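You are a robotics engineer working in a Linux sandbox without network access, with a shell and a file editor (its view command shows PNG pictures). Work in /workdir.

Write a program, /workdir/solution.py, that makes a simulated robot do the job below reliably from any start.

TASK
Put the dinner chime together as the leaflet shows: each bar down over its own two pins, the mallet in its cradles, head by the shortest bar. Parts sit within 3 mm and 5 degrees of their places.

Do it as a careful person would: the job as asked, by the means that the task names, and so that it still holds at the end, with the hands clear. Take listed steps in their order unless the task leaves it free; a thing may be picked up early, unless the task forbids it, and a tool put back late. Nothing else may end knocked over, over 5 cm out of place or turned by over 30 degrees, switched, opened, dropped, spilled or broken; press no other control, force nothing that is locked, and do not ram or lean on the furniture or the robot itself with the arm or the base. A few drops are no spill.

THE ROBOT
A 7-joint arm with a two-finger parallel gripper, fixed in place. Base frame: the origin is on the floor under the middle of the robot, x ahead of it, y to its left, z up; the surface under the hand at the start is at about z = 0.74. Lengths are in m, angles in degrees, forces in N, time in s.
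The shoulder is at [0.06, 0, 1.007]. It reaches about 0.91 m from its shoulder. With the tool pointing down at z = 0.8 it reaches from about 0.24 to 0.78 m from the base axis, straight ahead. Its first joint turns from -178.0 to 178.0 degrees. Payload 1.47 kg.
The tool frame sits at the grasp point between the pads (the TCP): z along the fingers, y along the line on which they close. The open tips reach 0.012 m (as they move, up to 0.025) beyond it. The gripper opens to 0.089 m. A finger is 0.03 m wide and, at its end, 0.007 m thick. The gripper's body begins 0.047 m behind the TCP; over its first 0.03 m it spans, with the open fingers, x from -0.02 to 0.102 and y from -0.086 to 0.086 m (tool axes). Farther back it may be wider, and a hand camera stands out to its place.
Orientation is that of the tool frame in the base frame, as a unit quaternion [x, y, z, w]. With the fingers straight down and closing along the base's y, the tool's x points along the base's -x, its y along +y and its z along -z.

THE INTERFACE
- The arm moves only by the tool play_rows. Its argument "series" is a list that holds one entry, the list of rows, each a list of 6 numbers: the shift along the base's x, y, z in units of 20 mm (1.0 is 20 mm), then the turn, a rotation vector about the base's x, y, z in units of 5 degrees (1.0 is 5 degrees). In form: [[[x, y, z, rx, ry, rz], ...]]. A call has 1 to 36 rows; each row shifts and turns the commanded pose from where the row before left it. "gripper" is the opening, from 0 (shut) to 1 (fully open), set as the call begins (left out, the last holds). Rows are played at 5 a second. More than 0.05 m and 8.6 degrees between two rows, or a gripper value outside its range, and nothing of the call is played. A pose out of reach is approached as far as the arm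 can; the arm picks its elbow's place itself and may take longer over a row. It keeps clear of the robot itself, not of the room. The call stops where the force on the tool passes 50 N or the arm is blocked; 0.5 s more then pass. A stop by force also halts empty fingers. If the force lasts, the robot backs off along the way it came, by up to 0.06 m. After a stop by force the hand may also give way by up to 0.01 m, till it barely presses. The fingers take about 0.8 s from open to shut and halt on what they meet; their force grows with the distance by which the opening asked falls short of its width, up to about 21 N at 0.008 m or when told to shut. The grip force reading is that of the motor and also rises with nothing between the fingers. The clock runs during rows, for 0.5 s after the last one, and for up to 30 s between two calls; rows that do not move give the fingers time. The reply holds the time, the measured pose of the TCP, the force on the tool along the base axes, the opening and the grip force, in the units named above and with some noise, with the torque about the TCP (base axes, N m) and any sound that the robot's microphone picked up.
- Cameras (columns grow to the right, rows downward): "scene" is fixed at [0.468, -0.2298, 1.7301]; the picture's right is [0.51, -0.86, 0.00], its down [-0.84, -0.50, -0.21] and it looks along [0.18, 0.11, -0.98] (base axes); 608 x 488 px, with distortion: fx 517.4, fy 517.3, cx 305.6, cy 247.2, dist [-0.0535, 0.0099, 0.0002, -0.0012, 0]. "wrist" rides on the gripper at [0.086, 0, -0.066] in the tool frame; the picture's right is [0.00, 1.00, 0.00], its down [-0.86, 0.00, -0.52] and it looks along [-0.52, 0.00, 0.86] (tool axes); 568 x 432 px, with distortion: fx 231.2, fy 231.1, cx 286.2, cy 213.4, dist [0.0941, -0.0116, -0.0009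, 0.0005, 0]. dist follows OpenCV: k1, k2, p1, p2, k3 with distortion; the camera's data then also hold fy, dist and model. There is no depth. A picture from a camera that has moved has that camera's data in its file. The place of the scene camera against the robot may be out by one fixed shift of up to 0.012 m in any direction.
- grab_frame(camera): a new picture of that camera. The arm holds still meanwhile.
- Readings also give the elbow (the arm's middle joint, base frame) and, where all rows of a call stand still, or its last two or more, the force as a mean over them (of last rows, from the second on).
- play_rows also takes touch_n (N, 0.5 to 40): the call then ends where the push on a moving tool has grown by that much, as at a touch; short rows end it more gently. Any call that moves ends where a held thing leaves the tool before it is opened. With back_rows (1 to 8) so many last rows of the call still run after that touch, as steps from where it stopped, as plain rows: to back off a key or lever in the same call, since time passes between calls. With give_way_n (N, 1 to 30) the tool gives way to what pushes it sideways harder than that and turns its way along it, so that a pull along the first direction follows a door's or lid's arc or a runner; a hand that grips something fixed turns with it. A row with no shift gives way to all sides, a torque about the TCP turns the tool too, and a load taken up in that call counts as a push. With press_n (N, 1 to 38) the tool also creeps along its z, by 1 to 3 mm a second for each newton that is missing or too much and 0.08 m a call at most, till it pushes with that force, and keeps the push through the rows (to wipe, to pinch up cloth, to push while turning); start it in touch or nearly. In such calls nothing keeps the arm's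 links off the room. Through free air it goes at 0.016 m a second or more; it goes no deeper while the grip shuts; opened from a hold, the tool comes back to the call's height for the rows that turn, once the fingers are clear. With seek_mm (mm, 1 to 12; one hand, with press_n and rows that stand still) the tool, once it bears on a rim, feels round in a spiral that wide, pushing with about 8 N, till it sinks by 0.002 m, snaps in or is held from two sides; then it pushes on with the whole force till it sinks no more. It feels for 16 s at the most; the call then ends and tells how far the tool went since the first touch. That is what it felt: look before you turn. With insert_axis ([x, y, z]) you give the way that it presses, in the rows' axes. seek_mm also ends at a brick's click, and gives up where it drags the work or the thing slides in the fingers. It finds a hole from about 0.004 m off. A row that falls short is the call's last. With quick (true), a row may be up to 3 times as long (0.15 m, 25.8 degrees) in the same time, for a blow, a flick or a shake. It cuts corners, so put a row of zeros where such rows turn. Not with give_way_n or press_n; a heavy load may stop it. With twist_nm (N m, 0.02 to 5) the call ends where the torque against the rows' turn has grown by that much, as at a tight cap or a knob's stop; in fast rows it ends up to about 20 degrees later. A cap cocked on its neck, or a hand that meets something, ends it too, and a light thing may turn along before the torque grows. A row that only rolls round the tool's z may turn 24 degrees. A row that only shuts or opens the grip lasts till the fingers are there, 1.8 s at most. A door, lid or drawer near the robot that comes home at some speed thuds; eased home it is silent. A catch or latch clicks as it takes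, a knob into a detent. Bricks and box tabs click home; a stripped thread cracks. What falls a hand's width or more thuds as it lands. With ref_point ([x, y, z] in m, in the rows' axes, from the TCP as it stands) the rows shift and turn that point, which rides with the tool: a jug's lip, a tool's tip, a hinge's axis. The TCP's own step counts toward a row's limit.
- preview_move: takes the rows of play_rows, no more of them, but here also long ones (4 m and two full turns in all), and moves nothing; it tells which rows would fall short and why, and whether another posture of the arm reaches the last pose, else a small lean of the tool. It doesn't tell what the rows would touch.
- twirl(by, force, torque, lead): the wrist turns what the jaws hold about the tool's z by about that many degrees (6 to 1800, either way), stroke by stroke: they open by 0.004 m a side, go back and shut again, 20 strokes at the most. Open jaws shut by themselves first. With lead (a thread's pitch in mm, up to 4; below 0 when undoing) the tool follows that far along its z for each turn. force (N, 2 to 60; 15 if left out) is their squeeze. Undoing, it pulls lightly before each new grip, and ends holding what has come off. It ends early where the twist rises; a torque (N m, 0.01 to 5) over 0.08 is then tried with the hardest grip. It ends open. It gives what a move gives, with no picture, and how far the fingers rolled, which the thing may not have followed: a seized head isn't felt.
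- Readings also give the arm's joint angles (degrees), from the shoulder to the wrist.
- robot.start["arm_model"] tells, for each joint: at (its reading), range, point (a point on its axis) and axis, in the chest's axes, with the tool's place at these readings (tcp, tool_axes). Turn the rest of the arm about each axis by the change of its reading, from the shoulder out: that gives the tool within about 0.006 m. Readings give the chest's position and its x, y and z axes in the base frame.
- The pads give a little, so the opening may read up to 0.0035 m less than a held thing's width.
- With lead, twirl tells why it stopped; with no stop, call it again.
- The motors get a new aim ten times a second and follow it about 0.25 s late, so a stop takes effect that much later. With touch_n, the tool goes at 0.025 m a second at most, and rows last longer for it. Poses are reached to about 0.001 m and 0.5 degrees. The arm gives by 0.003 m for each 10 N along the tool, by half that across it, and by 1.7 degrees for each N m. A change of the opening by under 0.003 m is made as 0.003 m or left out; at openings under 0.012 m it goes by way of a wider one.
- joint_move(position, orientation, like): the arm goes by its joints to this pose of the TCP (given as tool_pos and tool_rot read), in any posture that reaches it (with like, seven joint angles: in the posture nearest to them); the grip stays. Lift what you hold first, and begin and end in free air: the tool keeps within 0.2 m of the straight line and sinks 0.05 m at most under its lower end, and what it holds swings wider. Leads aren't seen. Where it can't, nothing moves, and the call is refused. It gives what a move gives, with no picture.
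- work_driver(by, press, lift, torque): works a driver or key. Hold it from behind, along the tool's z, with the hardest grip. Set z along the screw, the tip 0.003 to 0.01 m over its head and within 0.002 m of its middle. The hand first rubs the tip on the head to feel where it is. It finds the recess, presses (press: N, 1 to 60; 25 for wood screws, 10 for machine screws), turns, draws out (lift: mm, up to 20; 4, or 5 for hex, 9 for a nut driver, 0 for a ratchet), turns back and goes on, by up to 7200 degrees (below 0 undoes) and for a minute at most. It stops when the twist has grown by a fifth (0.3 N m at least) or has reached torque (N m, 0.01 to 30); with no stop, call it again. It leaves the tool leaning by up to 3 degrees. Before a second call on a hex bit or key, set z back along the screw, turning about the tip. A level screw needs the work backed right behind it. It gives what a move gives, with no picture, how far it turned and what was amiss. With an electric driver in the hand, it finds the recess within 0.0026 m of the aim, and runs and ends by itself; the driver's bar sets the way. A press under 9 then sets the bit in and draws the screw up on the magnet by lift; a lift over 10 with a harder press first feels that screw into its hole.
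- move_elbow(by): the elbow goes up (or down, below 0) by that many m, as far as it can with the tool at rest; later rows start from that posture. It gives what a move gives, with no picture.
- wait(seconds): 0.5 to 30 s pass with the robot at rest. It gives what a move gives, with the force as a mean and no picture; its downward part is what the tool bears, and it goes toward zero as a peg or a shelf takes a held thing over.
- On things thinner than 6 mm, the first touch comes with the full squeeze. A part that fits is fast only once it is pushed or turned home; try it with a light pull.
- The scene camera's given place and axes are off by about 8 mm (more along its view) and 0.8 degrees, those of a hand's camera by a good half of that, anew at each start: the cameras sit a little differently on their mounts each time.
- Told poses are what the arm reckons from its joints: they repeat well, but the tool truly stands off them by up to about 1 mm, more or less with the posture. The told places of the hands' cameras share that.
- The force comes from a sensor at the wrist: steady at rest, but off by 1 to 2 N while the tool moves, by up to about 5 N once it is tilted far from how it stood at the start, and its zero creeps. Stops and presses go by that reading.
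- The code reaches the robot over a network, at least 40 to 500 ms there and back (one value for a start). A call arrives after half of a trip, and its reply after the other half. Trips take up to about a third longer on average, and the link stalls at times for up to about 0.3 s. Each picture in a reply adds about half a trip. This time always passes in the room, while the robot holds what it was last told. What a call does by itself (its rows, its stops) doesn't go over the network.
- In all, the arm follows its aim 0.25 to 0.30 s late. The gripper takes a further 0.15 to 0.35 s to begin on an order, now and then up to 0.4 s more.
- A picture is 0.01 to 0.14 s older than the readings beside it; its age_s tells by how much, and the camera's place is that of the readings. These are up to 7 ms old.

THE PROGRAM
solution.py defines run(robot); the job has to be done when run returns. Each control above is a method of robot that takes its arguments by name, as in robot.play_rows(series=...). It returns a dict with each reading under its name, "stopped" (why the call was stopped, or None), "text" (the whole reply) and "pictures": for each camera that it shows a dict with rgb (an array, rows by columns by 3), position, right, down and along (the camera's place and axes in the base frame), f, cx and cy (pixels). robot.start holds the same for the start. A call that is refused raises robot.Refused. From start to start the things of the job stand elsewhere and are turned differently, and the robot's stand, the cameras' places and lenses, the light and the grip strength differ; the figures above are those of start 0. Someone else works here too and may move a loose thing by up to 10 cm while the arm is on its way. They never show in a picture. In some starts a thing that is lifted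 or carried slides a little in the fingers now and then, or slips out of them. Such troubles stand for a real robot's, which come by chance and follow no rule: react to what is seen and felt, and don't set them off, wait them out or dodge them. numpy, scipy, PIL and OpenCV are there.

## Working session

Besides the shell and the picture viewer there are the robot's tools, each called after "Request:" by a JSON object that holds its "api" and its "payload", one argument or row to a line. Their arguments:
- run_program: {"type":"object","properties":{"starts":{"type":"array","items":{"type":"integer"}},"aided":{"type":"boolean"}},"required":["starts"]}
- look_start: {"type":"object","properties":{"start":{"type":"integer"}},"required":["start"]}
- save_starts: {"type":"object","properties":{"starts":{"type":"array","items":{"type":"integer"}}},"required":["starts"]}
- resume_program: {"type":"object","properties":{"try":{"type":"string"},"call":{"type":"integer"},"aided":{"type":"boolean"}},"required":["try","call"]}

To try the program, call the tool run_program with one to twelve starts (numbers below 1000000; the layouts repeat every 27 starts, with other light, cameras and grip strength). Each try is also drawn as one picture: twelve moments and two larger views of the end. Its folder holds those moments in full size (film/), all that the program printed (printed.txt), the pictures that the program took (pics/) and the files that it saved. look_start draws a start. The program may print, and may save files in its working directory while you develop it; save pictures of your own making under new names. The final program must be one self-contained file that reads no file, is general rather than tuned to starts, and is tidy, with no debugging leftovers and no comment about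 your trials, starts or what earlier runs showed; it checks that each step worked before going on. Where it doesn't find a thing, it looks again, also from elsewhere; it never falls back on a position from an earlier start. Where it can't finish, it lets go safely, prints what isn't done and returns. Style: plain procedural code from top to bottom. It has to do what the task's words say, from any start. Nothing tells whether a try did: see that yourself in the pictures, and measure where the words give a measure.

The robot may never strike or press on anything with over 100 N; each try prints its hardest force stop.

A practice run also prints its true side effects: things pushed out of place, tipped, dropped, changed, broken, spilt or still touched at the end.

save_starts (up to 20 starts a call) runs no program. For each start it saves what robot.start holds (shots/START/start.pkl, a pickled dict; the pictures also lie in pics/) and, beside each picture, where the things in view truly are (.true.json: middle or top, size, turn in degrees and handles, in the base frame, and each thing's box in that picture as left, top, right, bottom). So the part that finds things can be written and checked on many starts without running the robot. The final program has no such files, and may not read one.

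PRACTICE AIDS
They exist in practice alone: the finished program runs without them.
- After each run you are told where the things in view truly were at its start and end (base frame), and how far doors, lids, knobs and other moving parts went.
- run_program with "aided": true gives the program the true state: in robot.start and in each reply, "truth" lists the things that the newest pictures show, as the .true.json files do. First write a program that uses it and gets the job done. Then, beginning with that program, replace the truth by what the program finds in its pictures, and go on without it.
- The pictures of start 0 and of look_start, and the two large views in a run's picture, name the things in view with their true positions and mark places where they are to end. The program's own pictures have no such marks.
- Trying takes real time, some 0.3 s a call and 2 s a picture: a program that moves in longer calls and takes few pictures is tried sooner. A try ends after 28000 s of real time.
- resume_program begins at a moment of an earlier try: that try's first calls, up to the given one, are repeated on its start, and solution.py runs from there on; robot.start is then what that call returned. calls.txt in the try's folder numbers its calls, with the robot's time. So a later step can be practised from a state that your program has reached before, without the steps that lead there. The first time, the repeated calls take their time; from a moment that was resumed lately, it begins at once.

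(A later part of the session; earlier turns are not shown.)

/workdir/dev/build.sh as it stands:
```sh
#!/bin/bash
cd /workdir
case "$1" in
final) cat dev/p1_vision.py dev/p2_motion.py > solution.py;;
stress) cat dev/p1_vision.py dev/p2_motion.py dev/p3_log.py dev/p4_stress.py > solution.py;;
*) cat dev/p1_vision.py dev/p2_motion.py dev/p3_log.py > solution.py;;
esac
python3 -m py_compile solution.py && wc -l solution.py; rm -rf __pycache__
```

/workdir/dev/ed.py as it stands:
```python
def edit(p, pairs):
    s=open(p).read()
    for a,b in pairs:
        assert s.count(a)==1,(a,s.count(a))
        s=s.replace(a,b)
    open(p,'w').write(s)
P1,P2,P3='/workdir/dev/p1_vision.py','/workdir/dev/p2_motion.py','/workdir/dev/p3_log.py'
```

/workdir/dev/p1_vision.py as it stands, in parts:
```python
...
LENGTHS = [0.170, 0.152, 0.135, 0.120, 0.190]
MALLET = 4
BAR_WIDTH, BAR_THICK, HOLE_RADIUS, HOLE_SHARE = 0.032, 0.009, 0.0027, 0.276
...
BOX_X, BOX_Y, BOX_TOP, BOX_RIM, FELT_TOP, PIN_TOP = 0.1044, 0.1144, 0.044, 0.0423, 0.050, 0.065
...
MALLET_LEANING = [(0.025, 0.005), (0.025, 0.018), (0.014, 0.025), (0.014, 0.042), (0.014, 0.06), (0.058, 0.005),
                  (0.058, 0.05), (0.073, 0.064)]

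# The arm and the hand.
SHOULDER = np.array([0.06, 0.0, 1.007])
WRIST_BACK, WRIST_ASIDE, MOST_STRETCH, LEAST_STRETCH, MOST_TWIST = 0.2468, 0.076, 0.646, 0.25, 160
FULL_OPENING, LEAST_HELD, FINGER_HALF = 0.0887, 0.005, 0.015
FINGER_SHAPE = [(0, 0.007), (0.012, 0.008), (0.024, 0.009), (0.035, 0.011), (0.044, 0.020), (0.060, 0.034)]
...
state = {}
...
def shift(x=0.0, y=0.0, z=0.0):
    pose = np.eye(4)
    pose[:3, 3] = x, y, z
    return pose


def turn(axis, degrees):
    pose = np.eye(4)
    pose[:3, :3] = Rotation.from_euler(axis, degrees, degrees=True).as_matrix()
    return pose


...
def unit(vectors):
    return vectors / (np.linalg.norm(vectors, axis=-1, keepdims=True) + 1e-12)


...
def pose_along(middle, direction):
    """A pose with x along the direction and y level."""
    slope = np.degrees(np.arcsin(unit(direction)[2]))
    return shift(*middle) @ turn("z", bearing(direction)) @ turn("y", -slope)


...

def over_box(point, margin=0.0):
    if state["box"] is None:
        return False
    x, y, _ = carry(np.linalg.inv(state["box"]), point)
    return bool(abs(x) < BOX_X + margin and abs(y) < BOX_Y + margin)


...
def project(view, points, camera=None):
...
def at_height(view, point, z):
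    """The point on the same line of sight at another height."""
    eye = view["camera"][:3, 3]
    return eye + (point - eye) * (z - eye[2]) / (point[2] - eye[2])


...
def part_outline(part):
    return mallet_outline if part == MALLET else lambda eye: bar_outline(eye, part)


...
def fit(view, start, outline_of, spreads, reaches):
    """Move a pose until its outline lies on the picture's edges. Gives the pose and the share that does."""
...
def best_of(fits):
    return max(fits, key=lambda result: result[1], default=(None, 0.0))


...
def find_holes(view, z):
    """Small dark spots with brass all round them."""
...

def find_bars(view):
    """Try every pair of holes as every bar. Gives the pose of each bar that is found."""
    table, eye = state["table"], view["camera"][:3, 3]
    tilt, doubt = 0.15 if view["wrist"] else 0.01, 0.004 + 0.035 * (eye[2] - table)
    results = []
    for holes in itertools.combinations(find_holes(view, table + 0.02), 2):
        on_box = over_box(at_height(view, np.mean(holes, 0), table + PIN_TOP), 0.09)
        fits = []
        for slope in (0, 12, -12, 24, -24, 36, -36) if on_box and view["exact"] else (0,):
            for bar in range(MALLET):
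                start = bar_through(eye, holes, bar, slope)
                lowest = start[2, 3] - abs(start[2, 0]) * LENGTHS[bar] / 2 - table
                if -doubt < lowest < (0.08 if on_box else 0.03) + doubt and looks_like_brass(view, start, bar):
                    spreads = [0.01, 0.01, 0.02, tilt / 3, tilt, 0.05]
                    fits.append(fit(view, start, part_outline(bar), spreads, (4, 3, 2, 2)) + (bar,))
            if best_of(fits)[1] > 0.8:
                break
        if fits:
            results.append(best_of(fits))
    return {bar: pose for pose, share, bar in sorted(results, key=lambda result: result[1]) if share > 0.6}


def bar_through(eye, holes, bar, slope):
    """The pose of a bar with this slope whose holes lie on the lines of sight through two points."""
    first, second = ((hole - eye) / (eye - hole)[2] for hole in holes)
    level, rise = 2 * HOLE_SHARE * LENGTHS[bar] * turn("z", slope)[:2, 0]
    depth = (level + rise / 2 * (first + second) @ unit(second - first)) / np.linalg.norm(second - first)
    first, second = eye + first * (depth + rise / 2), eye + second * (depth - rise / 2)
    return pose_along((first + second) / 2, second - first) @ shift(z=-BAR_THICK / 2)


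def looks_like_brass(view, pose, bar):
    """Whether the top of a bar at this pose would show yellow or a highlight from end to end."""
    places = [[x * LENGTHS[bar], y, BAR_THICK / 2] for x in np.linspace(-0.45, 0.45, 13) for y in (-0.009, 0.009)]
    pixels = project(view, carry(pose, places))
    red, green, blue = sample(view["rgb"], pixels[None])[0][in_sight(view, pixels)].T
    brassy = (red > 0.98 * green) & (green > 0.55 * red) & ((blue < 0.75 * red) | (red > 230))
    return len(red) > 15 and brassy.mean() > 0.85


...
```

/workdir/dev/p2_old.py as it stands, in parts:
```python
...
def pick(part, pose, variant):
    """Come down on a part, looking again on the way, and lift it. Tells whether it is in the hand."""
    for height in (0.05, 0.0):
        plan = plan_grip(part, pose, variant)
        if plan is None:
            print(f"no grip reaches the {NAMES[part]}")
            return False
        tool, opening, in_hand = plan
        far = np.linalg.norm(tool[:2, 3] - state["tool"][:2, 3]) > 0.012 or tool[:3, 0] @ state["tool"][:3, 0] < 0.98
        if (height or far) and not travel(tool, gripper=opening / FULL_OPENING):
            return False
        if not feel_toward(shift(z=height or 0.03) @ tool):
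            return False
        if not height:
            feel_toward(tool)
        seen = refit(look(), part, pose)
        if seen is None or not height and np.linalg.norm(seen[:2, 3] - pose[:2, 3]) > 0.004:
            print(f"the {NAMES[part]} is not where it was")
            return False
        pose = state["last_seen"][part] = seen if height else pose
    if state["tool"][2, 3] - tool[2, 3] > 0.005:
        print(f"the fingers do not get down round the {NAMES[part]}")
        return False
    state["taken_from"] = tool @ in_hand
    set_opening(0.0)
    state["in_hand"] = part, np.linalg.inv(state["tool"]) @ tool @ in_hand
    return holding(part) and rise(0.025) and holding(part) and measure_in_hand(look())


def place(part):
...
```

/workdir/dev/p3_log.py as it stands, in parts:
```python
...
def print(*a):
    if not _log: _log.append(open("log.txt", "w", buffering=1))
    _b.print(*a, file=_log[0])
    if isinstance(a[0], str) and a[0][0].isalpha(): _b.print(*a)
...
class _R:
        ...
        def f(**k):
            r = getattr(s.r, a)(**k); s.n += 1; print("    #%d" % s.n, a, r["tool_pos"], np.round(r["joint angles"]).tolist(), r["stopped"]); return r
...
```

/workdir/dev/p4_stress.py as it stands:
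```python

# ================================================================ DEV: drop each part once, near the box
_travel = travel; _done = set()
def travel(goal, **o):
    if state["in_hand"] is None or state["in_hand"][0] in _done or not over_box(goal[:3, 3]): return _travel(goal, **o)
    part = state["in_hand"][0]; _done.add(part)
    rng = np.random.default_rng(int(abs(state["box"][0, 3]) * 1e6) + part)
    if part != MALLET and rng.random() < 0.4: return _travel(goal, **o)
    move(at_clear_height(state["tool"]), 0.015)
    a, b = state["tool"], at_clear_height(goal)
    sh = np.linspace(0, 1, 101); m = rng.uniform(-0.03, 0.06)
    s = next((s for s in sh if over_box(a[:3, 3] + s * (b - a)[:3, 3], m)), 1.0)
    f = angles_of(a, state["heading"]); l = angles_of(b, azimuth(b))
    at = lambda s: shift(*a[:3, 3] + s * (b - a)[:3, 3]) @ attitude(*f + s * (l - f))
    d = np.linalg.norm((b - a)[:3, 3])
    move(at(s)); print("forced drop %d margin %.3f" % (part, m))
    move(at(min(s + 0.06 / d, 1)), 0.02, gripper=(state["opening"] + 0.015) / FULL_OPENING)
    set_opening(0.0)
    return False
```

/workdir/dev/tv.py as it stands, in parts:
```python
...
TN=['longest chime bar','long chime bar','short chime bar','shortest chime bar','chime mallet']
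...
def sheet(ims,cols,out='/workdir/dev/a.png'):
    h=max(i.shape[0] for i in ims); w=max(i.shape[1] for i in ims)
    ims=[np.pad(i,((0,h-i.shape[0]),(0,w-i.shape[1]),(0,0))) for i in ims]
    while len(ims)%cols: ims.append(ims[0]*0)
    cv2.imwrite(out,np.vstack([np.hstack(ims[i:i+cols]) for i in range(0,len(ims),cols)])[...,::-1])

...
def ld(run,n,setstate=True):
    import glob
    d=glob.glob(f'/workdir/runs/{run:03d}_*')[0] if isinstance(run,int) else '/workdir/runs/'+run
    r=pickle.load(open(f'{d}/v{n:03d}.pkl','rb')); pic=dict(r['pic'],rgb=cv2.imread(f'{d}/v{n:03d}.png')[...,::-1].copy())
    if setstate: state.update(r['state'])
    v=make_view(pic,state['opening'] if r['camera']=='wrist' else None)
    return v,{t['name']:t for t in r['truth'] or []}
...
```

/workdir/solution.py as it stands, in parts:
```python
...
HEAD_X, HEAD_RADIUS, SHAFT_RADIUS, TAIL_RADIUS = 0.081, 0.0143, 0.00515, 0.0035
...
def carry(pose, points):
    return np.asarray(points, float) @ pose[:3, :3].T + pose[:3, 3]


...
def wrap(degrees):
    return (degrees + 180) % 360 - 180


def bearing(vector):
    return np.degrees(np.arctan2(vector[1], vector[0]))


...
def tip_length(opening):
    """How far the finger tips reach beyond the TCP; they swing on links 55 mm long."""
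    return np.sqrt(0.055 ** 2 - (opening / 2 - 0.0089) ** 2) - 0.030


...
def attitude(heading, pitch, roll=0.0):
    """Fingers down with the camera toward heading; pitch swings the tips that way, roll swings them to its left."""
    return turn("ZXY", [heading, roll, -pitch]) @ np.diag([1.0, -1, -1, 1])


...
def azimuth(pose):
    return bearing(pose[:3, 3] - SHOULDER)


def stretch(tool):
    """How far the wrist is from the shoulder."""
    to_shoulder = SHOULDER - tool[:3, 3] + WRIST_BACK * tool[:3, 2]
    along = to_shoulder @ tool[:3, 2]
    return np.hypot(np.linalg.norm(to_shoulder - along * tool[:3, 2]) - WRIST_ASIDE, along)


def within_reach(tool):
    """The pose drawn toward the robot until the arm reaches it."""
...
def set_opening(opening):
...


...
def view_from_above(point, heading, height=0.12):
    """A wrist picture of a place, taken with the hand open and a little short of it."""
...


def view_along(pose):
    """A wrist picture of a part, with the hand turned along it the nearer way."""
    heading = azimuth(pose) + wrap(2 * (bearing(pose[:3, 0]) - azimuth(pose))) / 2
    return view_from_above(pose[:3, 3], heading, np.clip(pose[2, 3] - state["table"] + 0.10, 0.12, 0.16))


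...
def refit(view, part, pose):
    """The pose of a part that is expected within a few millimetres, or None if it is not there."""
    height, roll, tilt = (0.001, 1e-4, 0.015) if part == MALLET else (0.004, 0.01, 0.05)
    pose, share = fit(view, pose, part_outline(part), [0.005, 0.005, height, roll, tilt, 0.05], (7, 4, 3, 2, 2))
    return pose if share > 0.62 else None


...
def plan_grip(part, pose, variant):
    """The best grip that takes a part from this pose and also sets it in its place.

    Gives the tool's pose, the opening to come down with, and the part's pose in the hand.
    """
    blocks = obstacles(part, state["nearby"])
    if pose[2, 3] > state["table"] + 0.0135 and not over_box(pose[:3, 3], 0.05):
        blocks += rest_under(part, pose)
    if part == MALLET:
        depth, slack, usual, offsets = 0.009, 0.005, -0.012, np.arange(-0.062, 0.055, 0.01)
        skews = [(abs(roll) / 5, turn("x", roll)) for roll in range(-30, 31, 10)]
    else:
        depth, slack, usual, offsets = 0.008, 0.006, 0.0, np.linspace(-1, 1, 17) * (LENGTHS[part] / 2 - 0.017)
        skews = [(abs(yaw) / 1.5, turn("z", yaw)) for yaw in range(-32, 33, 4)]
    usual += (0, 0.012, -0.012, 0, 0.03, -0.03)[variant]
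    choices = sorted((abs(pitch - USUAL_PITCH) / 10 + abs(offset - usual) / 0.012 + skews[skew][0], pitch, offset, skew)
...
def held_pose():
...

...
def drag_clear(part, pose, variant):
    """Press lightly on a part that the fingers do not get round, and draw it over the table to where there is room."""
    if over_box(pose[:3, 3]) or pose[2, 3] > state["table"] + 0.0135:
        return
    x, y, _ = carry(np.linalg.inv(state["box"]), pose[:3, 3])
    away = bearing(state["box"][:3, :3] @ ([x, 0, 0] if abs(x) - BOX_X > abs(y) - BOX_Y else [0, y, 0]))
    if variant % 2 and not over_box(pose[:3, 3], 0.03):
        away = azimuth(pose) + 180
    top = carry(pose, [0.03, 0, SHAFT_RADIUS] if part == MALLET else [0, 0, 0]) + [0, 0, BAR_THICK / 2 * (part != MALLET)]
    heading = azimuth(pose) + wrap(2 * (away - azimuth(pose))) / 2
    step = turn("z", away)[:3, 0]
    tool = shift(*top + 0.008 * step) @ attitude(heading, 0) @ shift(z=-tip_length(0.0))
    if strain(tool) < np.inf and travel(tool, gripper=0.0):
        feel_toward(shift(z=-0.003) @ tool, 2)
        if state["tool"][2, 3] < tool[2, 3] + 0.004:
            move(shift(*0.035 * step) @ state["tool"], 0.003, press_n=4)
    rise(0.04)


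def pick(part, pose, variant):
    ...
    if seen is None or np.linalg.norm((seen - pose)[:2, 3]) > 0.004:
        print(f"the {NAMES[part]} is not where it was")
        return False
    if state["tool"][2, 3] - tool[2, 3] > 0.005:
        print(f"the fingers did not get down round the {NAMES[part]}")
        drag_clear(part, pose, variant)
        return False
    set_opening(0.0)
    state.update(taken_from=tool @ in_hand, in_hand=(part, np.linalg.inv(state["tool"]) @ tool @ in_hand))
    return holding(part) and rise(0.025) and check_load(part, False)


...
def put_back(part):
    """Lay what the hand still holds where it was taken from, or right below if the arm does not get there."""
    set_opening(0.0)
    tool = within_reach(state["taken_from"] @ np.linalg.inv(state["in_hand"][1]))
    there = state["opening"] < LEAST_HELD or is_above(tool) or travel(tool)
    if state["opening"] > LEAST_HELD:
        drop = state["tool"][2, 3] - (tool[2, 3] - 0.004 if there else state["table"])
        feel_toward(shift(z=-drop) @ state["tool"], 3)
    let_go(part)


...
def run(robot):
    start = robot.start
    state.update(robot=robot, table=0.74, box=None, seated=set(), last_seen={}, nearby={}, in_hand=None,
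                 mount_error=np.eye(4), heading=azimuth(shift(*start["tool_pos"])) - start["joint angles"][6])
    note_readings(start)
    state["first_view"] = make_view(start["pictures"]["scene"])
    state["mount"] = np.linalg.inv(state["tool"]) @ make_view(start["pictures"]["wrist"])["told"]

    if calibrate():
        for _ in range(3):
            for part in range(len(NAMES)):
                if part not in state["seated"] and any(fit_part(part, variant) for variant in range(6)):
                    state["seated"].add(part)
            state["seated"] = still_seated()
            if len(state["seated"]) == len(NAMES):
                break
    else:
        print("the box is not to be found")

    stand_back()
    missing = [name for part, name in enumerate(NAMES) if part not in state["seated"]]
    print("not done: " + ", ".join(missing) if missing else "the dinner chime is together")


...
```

```bash
cd /workdir; cat > dev/after.py <<'E'
# after.py run part k : the k-th picture in which find_parts was called after the forced drop of part
exec(open('/workdir/dev/tv.py').read()); exec(open('/workdir/dev/p2_motion.py').read())
import re
def pics_after(run,part):
    L=open(f'/workdir/runs/{run}/log.txt').read().split('\n'); on=False; out=[]; cur=None
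    for l in L:
        if l.startswith(f'forced drop {part}'): on=True
        if l.startswith('>> fit_part'): cur=int(l[13])
        m=re.match(r'\s+#(\d+) picture wrist',l)
        if m and on and cur==part: out.append(int(m[1]))
    return out
def crop(v,t,part,w=130):
    c=project(v,np.array(t[TN[part]]['centre'])).astype(int)
    im=np.pad(np.clip(v['rgb']*1.2,0,255).astype(np.uint8),((w,w),(w,w),(0,0)))
    x,y=np.clip(c,0,[567,431])
    return im[y:y+2*w,x:x+2*w]
E
cat > /tmp/a.py <<'E'
exec(open('/workdir/dev/after.py').read())
ims=[]
for run,part in (('010_start0',1),('010_start11',1),('010_start19',1),('010_start20',1),('010_start20',3),('010_start24',3),('010_start26',1),('010_start25',3)):
    last=None; k=0
    ns=pics_after(run,part); o=[]
    for n in ns:
        v,t=ld(run,n)
        if TN[part] not in t: continue
        q=t[TN[part]]; key=(q['centre'],q['yaw'],q['tilt'])
        if last is None or np.abs(np.array(last[0])-key[0]).max()>.003: o.append((n,)+key); last=key
    print(run,part,o)
    for n in (ns[0],ns[1]):
        v,t=ld(run,n)
        ims.append(cv2.resize(crop(v,t,part,150),(360,360)) if TN[part] in t else np.zeros((360,360,3),np.uint8))
sheet(ims,4)
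E
python3 /tmp/a.py
```

```text
010_start0 1 [(79, [0.698, -0.046, 0.752], 77.0, 151)]
010_start11 1 [(100, [0.675, -0.063, 0.788], -93.0, 20), (160, [0.675, -0.064, 0.813], -93.0, 20), (163, [0.675, -0.193, 0.833], -98.0, 14), (165, [0.675, -0.19, 0.817], -96.0, 14), (174, [0.676, -0.066, 0.789], -91.0, 20), (290, [0.677, -0.046, 0.756], 64.0, 90)]
010_start19 1 [(69, [0.6, -0.233, 0.798], 96.0, 139)]
010_start20 1 [(52, [0.638, -0.036, 0.756], -103.0, 90), (300, [0.647, -0.038, 0.756], -105.0, 90), (488, [0.656, -0.038, 0.756], 180.0, 90)]
010_start20 3 [(198, [0.599, -0.049, 0.744], -104.0, 0), (667, [0.604, -0.02, 0.744], -106.0, 0)]
010_start24 3 [(208, [0.637, -0.101, 0.799], 177.0, 24), (376, [0.637, -0.101, 0.823], 177.0, 24), (379, [0.66, -0.164, 0.833], 7.0, 16), (381, [0.662, -0.156, 0.83], 9.0, 20), (383, [0.659, -0.146, 0.811], 7.0, 16), (385, [0.658, -0.137, 0.811], 8.0, 16), (387, [0.659, -0.139, 0.816], 7.0, 16), (389, [0.658, -0.136, 0.817], 6.0, 16), (392, [0.658, -0.136, 0.81], 8.0, 15), (394, [0.658, -0.136, 0.815], 8.0, 15), (397, [0.658, -0.138, 0.811], 8.0, 16), (403, [0.659, -0.139, 0.837], 5.0, 16), (405, [0.658, -0.138, 0.818], 6.0, 16), (410, [0.658, -0.136, 0.809], 7.0, 15), (412, [0.658, -0.136, 0.814], 7.0, 15), (415, [0.659, -0.139, 0.811], 8.0, 16), (419, [0.659, -0.137, 0.816], 7.0, 14), (422, [0.658, -0.137, 0.809], 7.0, 13), (424, [0.658, -0.137, 0.814], 7.0, 13), (433, [0.638, -0.102, 0.798], 173.0, 22), (464, [0.638, -0.102, 0.823], 173.0, 21), (467, [0.663, -0.156, 0.834], 7.0, 15), (475, [0.636, -0.077, 0.795], 178.0, 23)]
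010_start26 1 [(87, [0.634, -0.032, 0.75], 80.0, 158)]
010_start25 3 [(212, [0.643, -0.128, 0.804], -83.0, 19), (256, [0.643, -0.128, 0.829], -83.0, 19), (263, [0.643, -0.128, 0.804], -83.0, 19), (325, [0.646, -0.13, 0.804], -83.0, 19), (336, [0.645, -0.129, 0.829], -83.0, 20), (338, [0.632, -0.253, 0.83], -83.0, 12), (340, [0.632, -0.254, 0.814], -83.0, 11), (343, [0.633, -0.255, 0.798], -83.0, 10), (346, [0.633, -0.255, 0.794], -83.0, 0)]
```

View /workdir/dev/a.png

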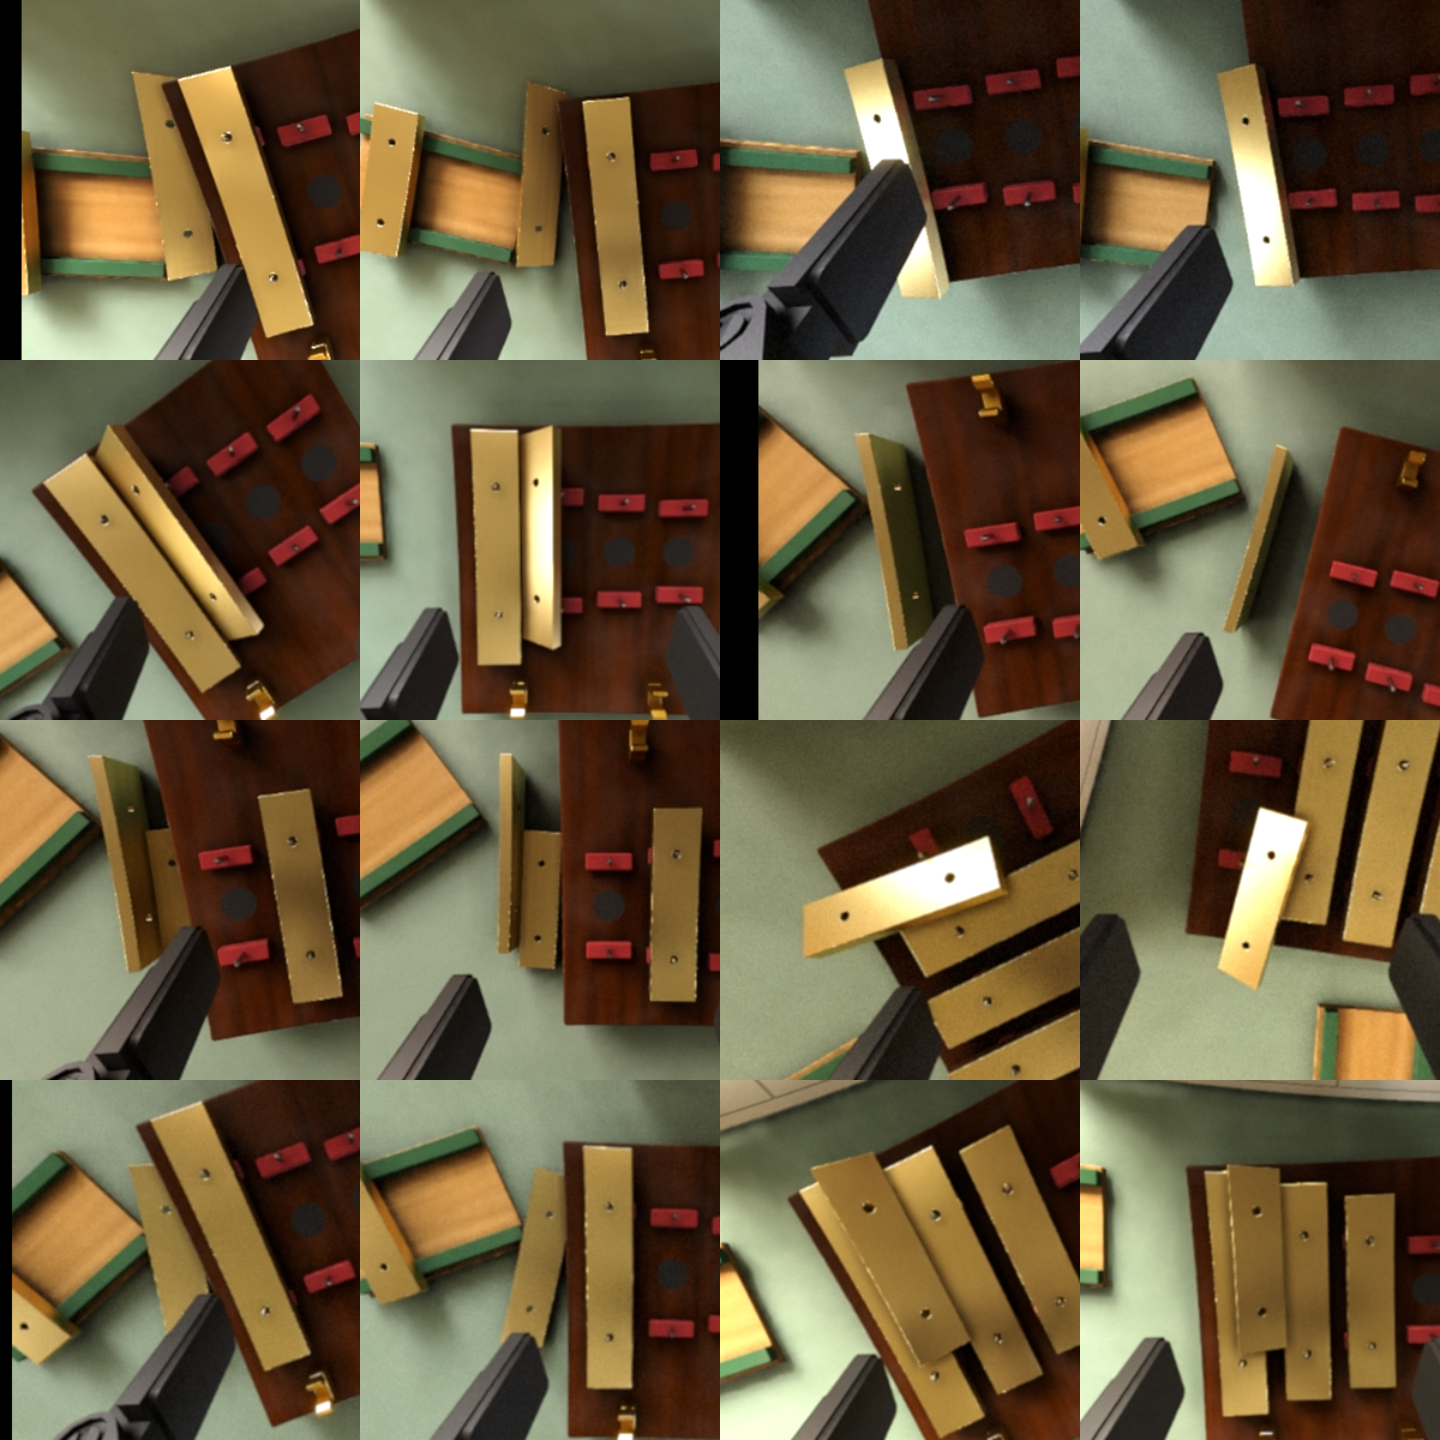

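```bash
cd /workdir; cat > /tmp/e.py <<'E'
exec(open('/workdir/dev/ed.py').read())
s=open(P1).read()
a=s.index('def find_bars(view):'); b=s.index('def looks_like_brass')
s=s[:a]+'''def find_bars(view):
    """Try every pair of holes as every bar, flat first and then leaning. Gives the pose of each bar that is found."""
    table, eye = state["table"], view["camera"][:3, 3]
    tilt, doubt = 0.15 if view["wrist"] else 0.005, 0.004 + 0.035 * (eye[2] - table)
    results = []
    for holes in itertools.combinations(find_holes(view, table + 0.02), 2):
        ceiling = table + (0.08 if over_box(at_height(view, np.mean(holes, 0), table + PIN_TOP), 0.06) else 0.03)
        fits = []
        for (slope, roll), bar in itertools.product(BAR_LEANS if view["exact"] else [(0, 0)], range(MALLET)):
            if bar == 0 and best_of(fits)[1] > 0.85:
                break
            start = bar_through(eye, holes, bar, slope) @ turn("x", roll) @ shift(z=-BAR_THICK / 2)
            if table - doubt < heights_of(bar, start)[0] < ceiling + doubt and looks_like_brass(view, start, bar):
                spreads = [0.01, 0.01, 0.02, tilt if roll else tilt / 3, tilt, 0.05]
                pose, share = fit(view, start, part_outline(bar), spreads, (4, 3, 2, 2))
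                fits.append((pose, share - 0.05 * bool(slope or roll), bar))
        results.append(best_of(fits))
    results = sorted((result for result in results if result[1] > 0.6), key=lambda result: result[1])
    return {bar: pose for pose, _, bar in results}


def bar_through(eye, holes, bar, slope):
    """The top face of a bar with this slope whose holes lie on the lines of sight through two points."""
    first, second = ((hole - eye) / (eye - hole)[2] for hole in holes)
    level, rise = 2 * HOLE_SHARE * LENGTHS[bar] * turn("z", slope)[:2, 0]
    depth = (level + rise / 2 * (first + second) @ unit(second - first)) / np.linalg.norm(second - first)
    first, second = eye + first * (depth + rise / 2), eye + second * (depth - rise / 2)
    return pose_along((first + second) / 2, second - first)


'''+s[b:]
open(P1,'w').write(s)
edit(P1,[
('''                  (0.058, 0.05), (0.073, 0.064)]
''','''                  (0.058, 0.05), (0.073, 0.064)]

# Slope and roll with which a bar may lie after a fall, the likeliest first.
BAR_LEANS = sorted(itertools.product((0, 12, -12, 24, -24), (0, 20, -20, 40, -40, 85, -85)),
                   key=lambda lean: 2 * abs(lean[0]) + abs(lean[1]))
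'''),
('''def over_box(point''','''def heights_of(bar, pose):
    """The heights of a bar's lowest and highest corner."""
    extent = np.abs(pose[2, :3]) @ [LENGTHS[bar], BAR_WIDTH, BAR_THICK] / 2
    return pose[2, 3] - extent, pose[2, 3] + extent


def over_box(point'''),
('''    return len(red) > 15 and brassy.mean() > 0.85''','''    facing = unit(view["camera"][:3, 3] - pose[:3, 3]) @ pose[:3, 2]
    return facing > 0.2 and len(red) > 15 and brassy.mean() > 0.85'''),
])
E
python3 /tmp/e.py
cat > dev/t17.py <<'E'
exec(open('/workdir/dev/after.py').read())
from multiprocessing import Pool
def job(a):
    run,part,k=a
    n=pics_after(run,part)[k]
    v,t=ld(run,n); t0=time.time(); f=find_bars(v); q=t.get(TN[part]); p=f.get(part)
    if q is None: return
    s='%s %d #%d tilt %d '%(run[4:],part,n,q['tilt'])
    if p is None: s+='NONE'
    else: s+=err(p,q,part)+' tilt %.0f sh %.2f'%(np.degrees(np.arccos(p[2,2])),fit(v,p,part_outline(part),[1e-4]*6,(2,))[1])
    others=[(b,err(f[b],t[TN[b]],b) if TN[b] in t else '??') for b in f if b!=part]
    return s+' %.1fs '%(time.time()-t0)+str([o for o in others if '!' in o[1] or '?' in o[1]])
jobs=[(r,p,k) for r,p in (('010_start0',1),('010_start11',1),('010_start19',1),('010_start20',1),('010_start24',3),('010_start26',1),('010_start25',3)) for k in (0,1,2,3)]
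for s in Pool(2).map(job,jobs):
    if s: print(s)
E
OMP_NUM_THREADS=1 python3 dev/t17.py
```

```text
start0 1 #79 tilt 151 NONE 4.2s []
start0 1 #81 tilt 151 0,-0,1/-0.1 tilt 21 sh 0.86 2.5s []
start0 1 #84 tilt 151 NONE 1.1s []
start0 1 #87 tilt 151 NONE 2.3s []
start11 1 #100 tilt 20 NONE 1.3s []
start11 1 #102 tilt 20 1,-0,1/-0.5 tilt 20 sh 0.96 1.6s []
start11 1 #104 tilt 20 1,-0,1/-0.4 tilt 19 sh 0.98 4.2s []
start11 1 #106 tilt 20 NONE 0.8s [(0, '4,176,-27/3.8!!!')]
start19 1 #69 tilt 139 -1,0,0/0.3 tilt 42 sh 0.96 2.8s []
start19 1 #71 tilt 139 -1,1,0/0.4 tilt 35 sh 0.92 5.3s []
start19 1 #73 tilt 139 -1,1,0/0.4 tilt 34 sh 0.88 8.0s []
start19 1 #76 tilt 139 NONE 0.2s []
start20 1 #52 tilt 90 NONE 1.5s []
start20 1 #54 tilt 90 NONE 1.1s []
start20 1 #56 tilt 90 NONE 2.3s []
start20 1 #59 tilt 90 NONE 3.0s []
start24 3 #208 tilt 24 NONE 3.2s []
start24 3 #212 tilt 24 0,-0,-2/3.4 tilt 21 sh 0.72 6.7s [(0, '35,2,-18/-1.6!!!')]
start24 3 #215 tilt 24 0,-1,-0/3.5 tilt 24 sh 0.83 2.8s []
start24 3 #218 tilt 24 0,-0,-0/3.4 tilt 24 sh 0.92 2.0s []
start26 1 #87 tilt 158 NONE 1.6s []
start26 1 #89 tilt 158 -0,0,2/0.4 tilt 4 sh 0.77 2.9s []
start26 1 #92 tilt 158 NONE 0.9s []
start26 1 #94 tilt 158 NONE 0.6s []
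start25 3 #212 tilt 19 -1,1,2/-0.0 tilt 20 sh 0.75 5.2s []
start25 3 #214 tilt 19 -1,1,1/-0.1 tilt 19 sh 0.90 5.1s []
start25 3 #217 tilt 19 -0,1,-1/-0.3 tilt 14 sh 0.83 3.5s []
start25 3 #219 tilt 19 -0,1,-0/-0.2 tilt 17 sh 0.88 4.9s []
```

```bash
cd /workdir; cat > /tmp/e.py <<'E'
exec(open('/workdir/dev/ed.py').read())
edit(P1,[
('(0, 20, -20, 40, -40, 85, -85)','(0, 20, -20, 40, -40)'),
('''def heights_of(bar, pose):
    """The heights of a bar's lowest and highest corner."""
    extent = np.abs(pose[2, :3]) @ [LENGTHS[bar], BAR_WIDTH, BAR_THICK] / 2
    return pose[2, 3] - extent, pose[2, 3] + extent
''','''def half_height(part, pose):
    """How far a part's cross-section reaches above and below its middle line."""
    return SHAFT_RADIUS if part == MALLET else np.abs(pose[2, 1:3]) @ [BAR_WIDTH, BAR_THICK] / 2


def on_table(part, pose):
    return pose[2, 3] - half_height(part, pose) < state["table"] + 0.008
'''),
('''            if table - doubt < heights_of(bar, start)[0] < ceiling + doubt and looks_like_brass(view, start, bar):
''','''            lowest = start[2, 3] - half_height(bar, start) - abs(start[2, 0]) * LENGTHS[bar] / 2
            if table - doubt < lowest < ceiling + doubt and looks_like_brass(view, start, bar):
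'''),
('''    facing = unit(view["camera"][:3, 3] - pose[:3, 3]) @ pose[:3, 2]
    return facing > 0.2 and len(red) > 15 and brassy.mean() > 0.85''','''    return len(red) > 15 and brassy.mean() > 0.85'''),
])
edit(P2,[
('(0.001, 1e-4, 0.015) if part == MALLET else (0.004, 0.01, 0.05)','(0.001, 1e-4, 0.015) if part == MALLET else (0.004, 0.01 + abs(pose[2, 1]) / 4, 0.05)'),
('''    if pose[2, 3] > state["table"] + 0.0135 and not over_box(pose[:3, 3], 0.05):
''','''    if not on_table(part, pose) and not over_box(pose[:3, 3], 0.05):
'''),
('''    if over_box(pose[:3, 3]) or pose[2, 3] > state["table"] + 0.0135:
        return
''','''    if not on_table(part, pose):
        return
'''),
('''    top = carry(pose, [0.03, 0, SHAFT_RADIUS] if part == MALLET else [0, 0, 0]) + [0, 0, BAR_THICK / 2 * (part != MALLET)]
    heading = azimuth(pose) + wrap(2 * (away - azimuth(pose))) / 2
    step = turn("z", away)[:3, 0]
    tool = shift(*top + 0.008 * step) @ attitude(heading, 0) @ shift(z=-tip_length(0.0))
''','''    step = turn("z", away)[:3, 0]
    spot = carry(pose, [0.03 if part == MALLET else 0, 0, 0]) + 0.008 * step
    tool = shift(*spot) @ shift(z=half_height(part, pose) + tip_length(0.0)) @ attitude(nearer_way(away, pose), 0)
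'''),
('''    heading = azimuth(pose) + wrap(2 * (bearing(pose[:3, 0]) - azimuth(pose))) / 2
    return view_from_above(pose[:3, 3], heading, np.clip(pose[2, 3] - state["table"] + 0.10, 0.12, 0.16))
''','''    height = np.clip(pose[2, 3] - state["table"] + 0.10, 0.12, 0.16)
    return view_from_above(pose[:3, 3], nearer_way(bearing(pose[:3, 0]), pose), height)
'''),
('''def stretch(tool):''','''def nearer_way(heading, pose):
    """The heading or its opposite, whichever turns the wrist less at this pose."""
    return azimuth(pose) + wrap(2 * (heading - azimuth(pose))) / 2


def stretch(tool):'''),
('''    state.update(taken_from=tool @ in_hand, in_hand=(part, np.linalg.inv(state["tool"]) @ tool @ in_hand))
''','''    state["in_hand"] = part, np.linalg.inv(state["tool"]) @ tool @ in_hand
    if part == MALLET or part not in state["home"]:
        state["home"][part] = held_pose()
'''),
('''    """Lay what the hand still holds where it was taken from, or right below if the arm does not get there."""
    set_opening(0.0)
    tool = within_reach(state["taken_from"] @ np.linalg.inv(state["in_hand"][1]))
''','''    """Lay what the hand still holds where it came from, or right below if the arm does not get there."""
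    set_opening(0.0)
    spins = [np.eye(4)] if part == MALLET else [np.eye(4), turn("z", 180)]
    tool = min((within_reach(state["home"][part] @ spin @ np.linalg.inv(state["in_hand"][1])) for spin in spins),
               key=lambda pose: abs(wrap(bearing(pose[:3, 0]) - azimuth(pose))))
'''),
('last_seen={}, nearby={}, in_hand=None,','last_seen={}, nearby={}, home={}, in_hand=None,'),
])
E
python3 /tmp/e.py; dev/build.sh stress; awk 'length>120' solution.py | head -5 | cut -c1-150
```

```text
1176 solution.py
            if old is None or np.abs(np.array(old[0]) - new[0]).max() > 0.0015 or abs(old[1] - new[1]) > 1.5 or abs(old[2]-new[2])>1.5:
        extra = [l for l in r['text'].split('\n') if not l.split(':')[0] in ('time_s','tool_pos','tool_rot','ft_force','mean force','torque','opening'
        print("    #%d t%.0f rows%d" % (s.n, r["time_s"], len(k["series"][0])), {a: round(float(b), 2) for a, b in k.items() if a != "series"}, _fmt(t
            r = getattr(s.r, a)(**k); s.n += 1; print("    #%d" % s.n, a, r["tool_pos"], np.round(r["joint angles"]).tolist(), r["stopped"]); return r
_wrap("measure_in_hand", post=lambda: _fmt(state["in_hand"][1][:3, 3].tolist()) + " tip %.1f " % np.degrees(np.arcsin(state["in_hand"][1][2, 0])) + _f
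```

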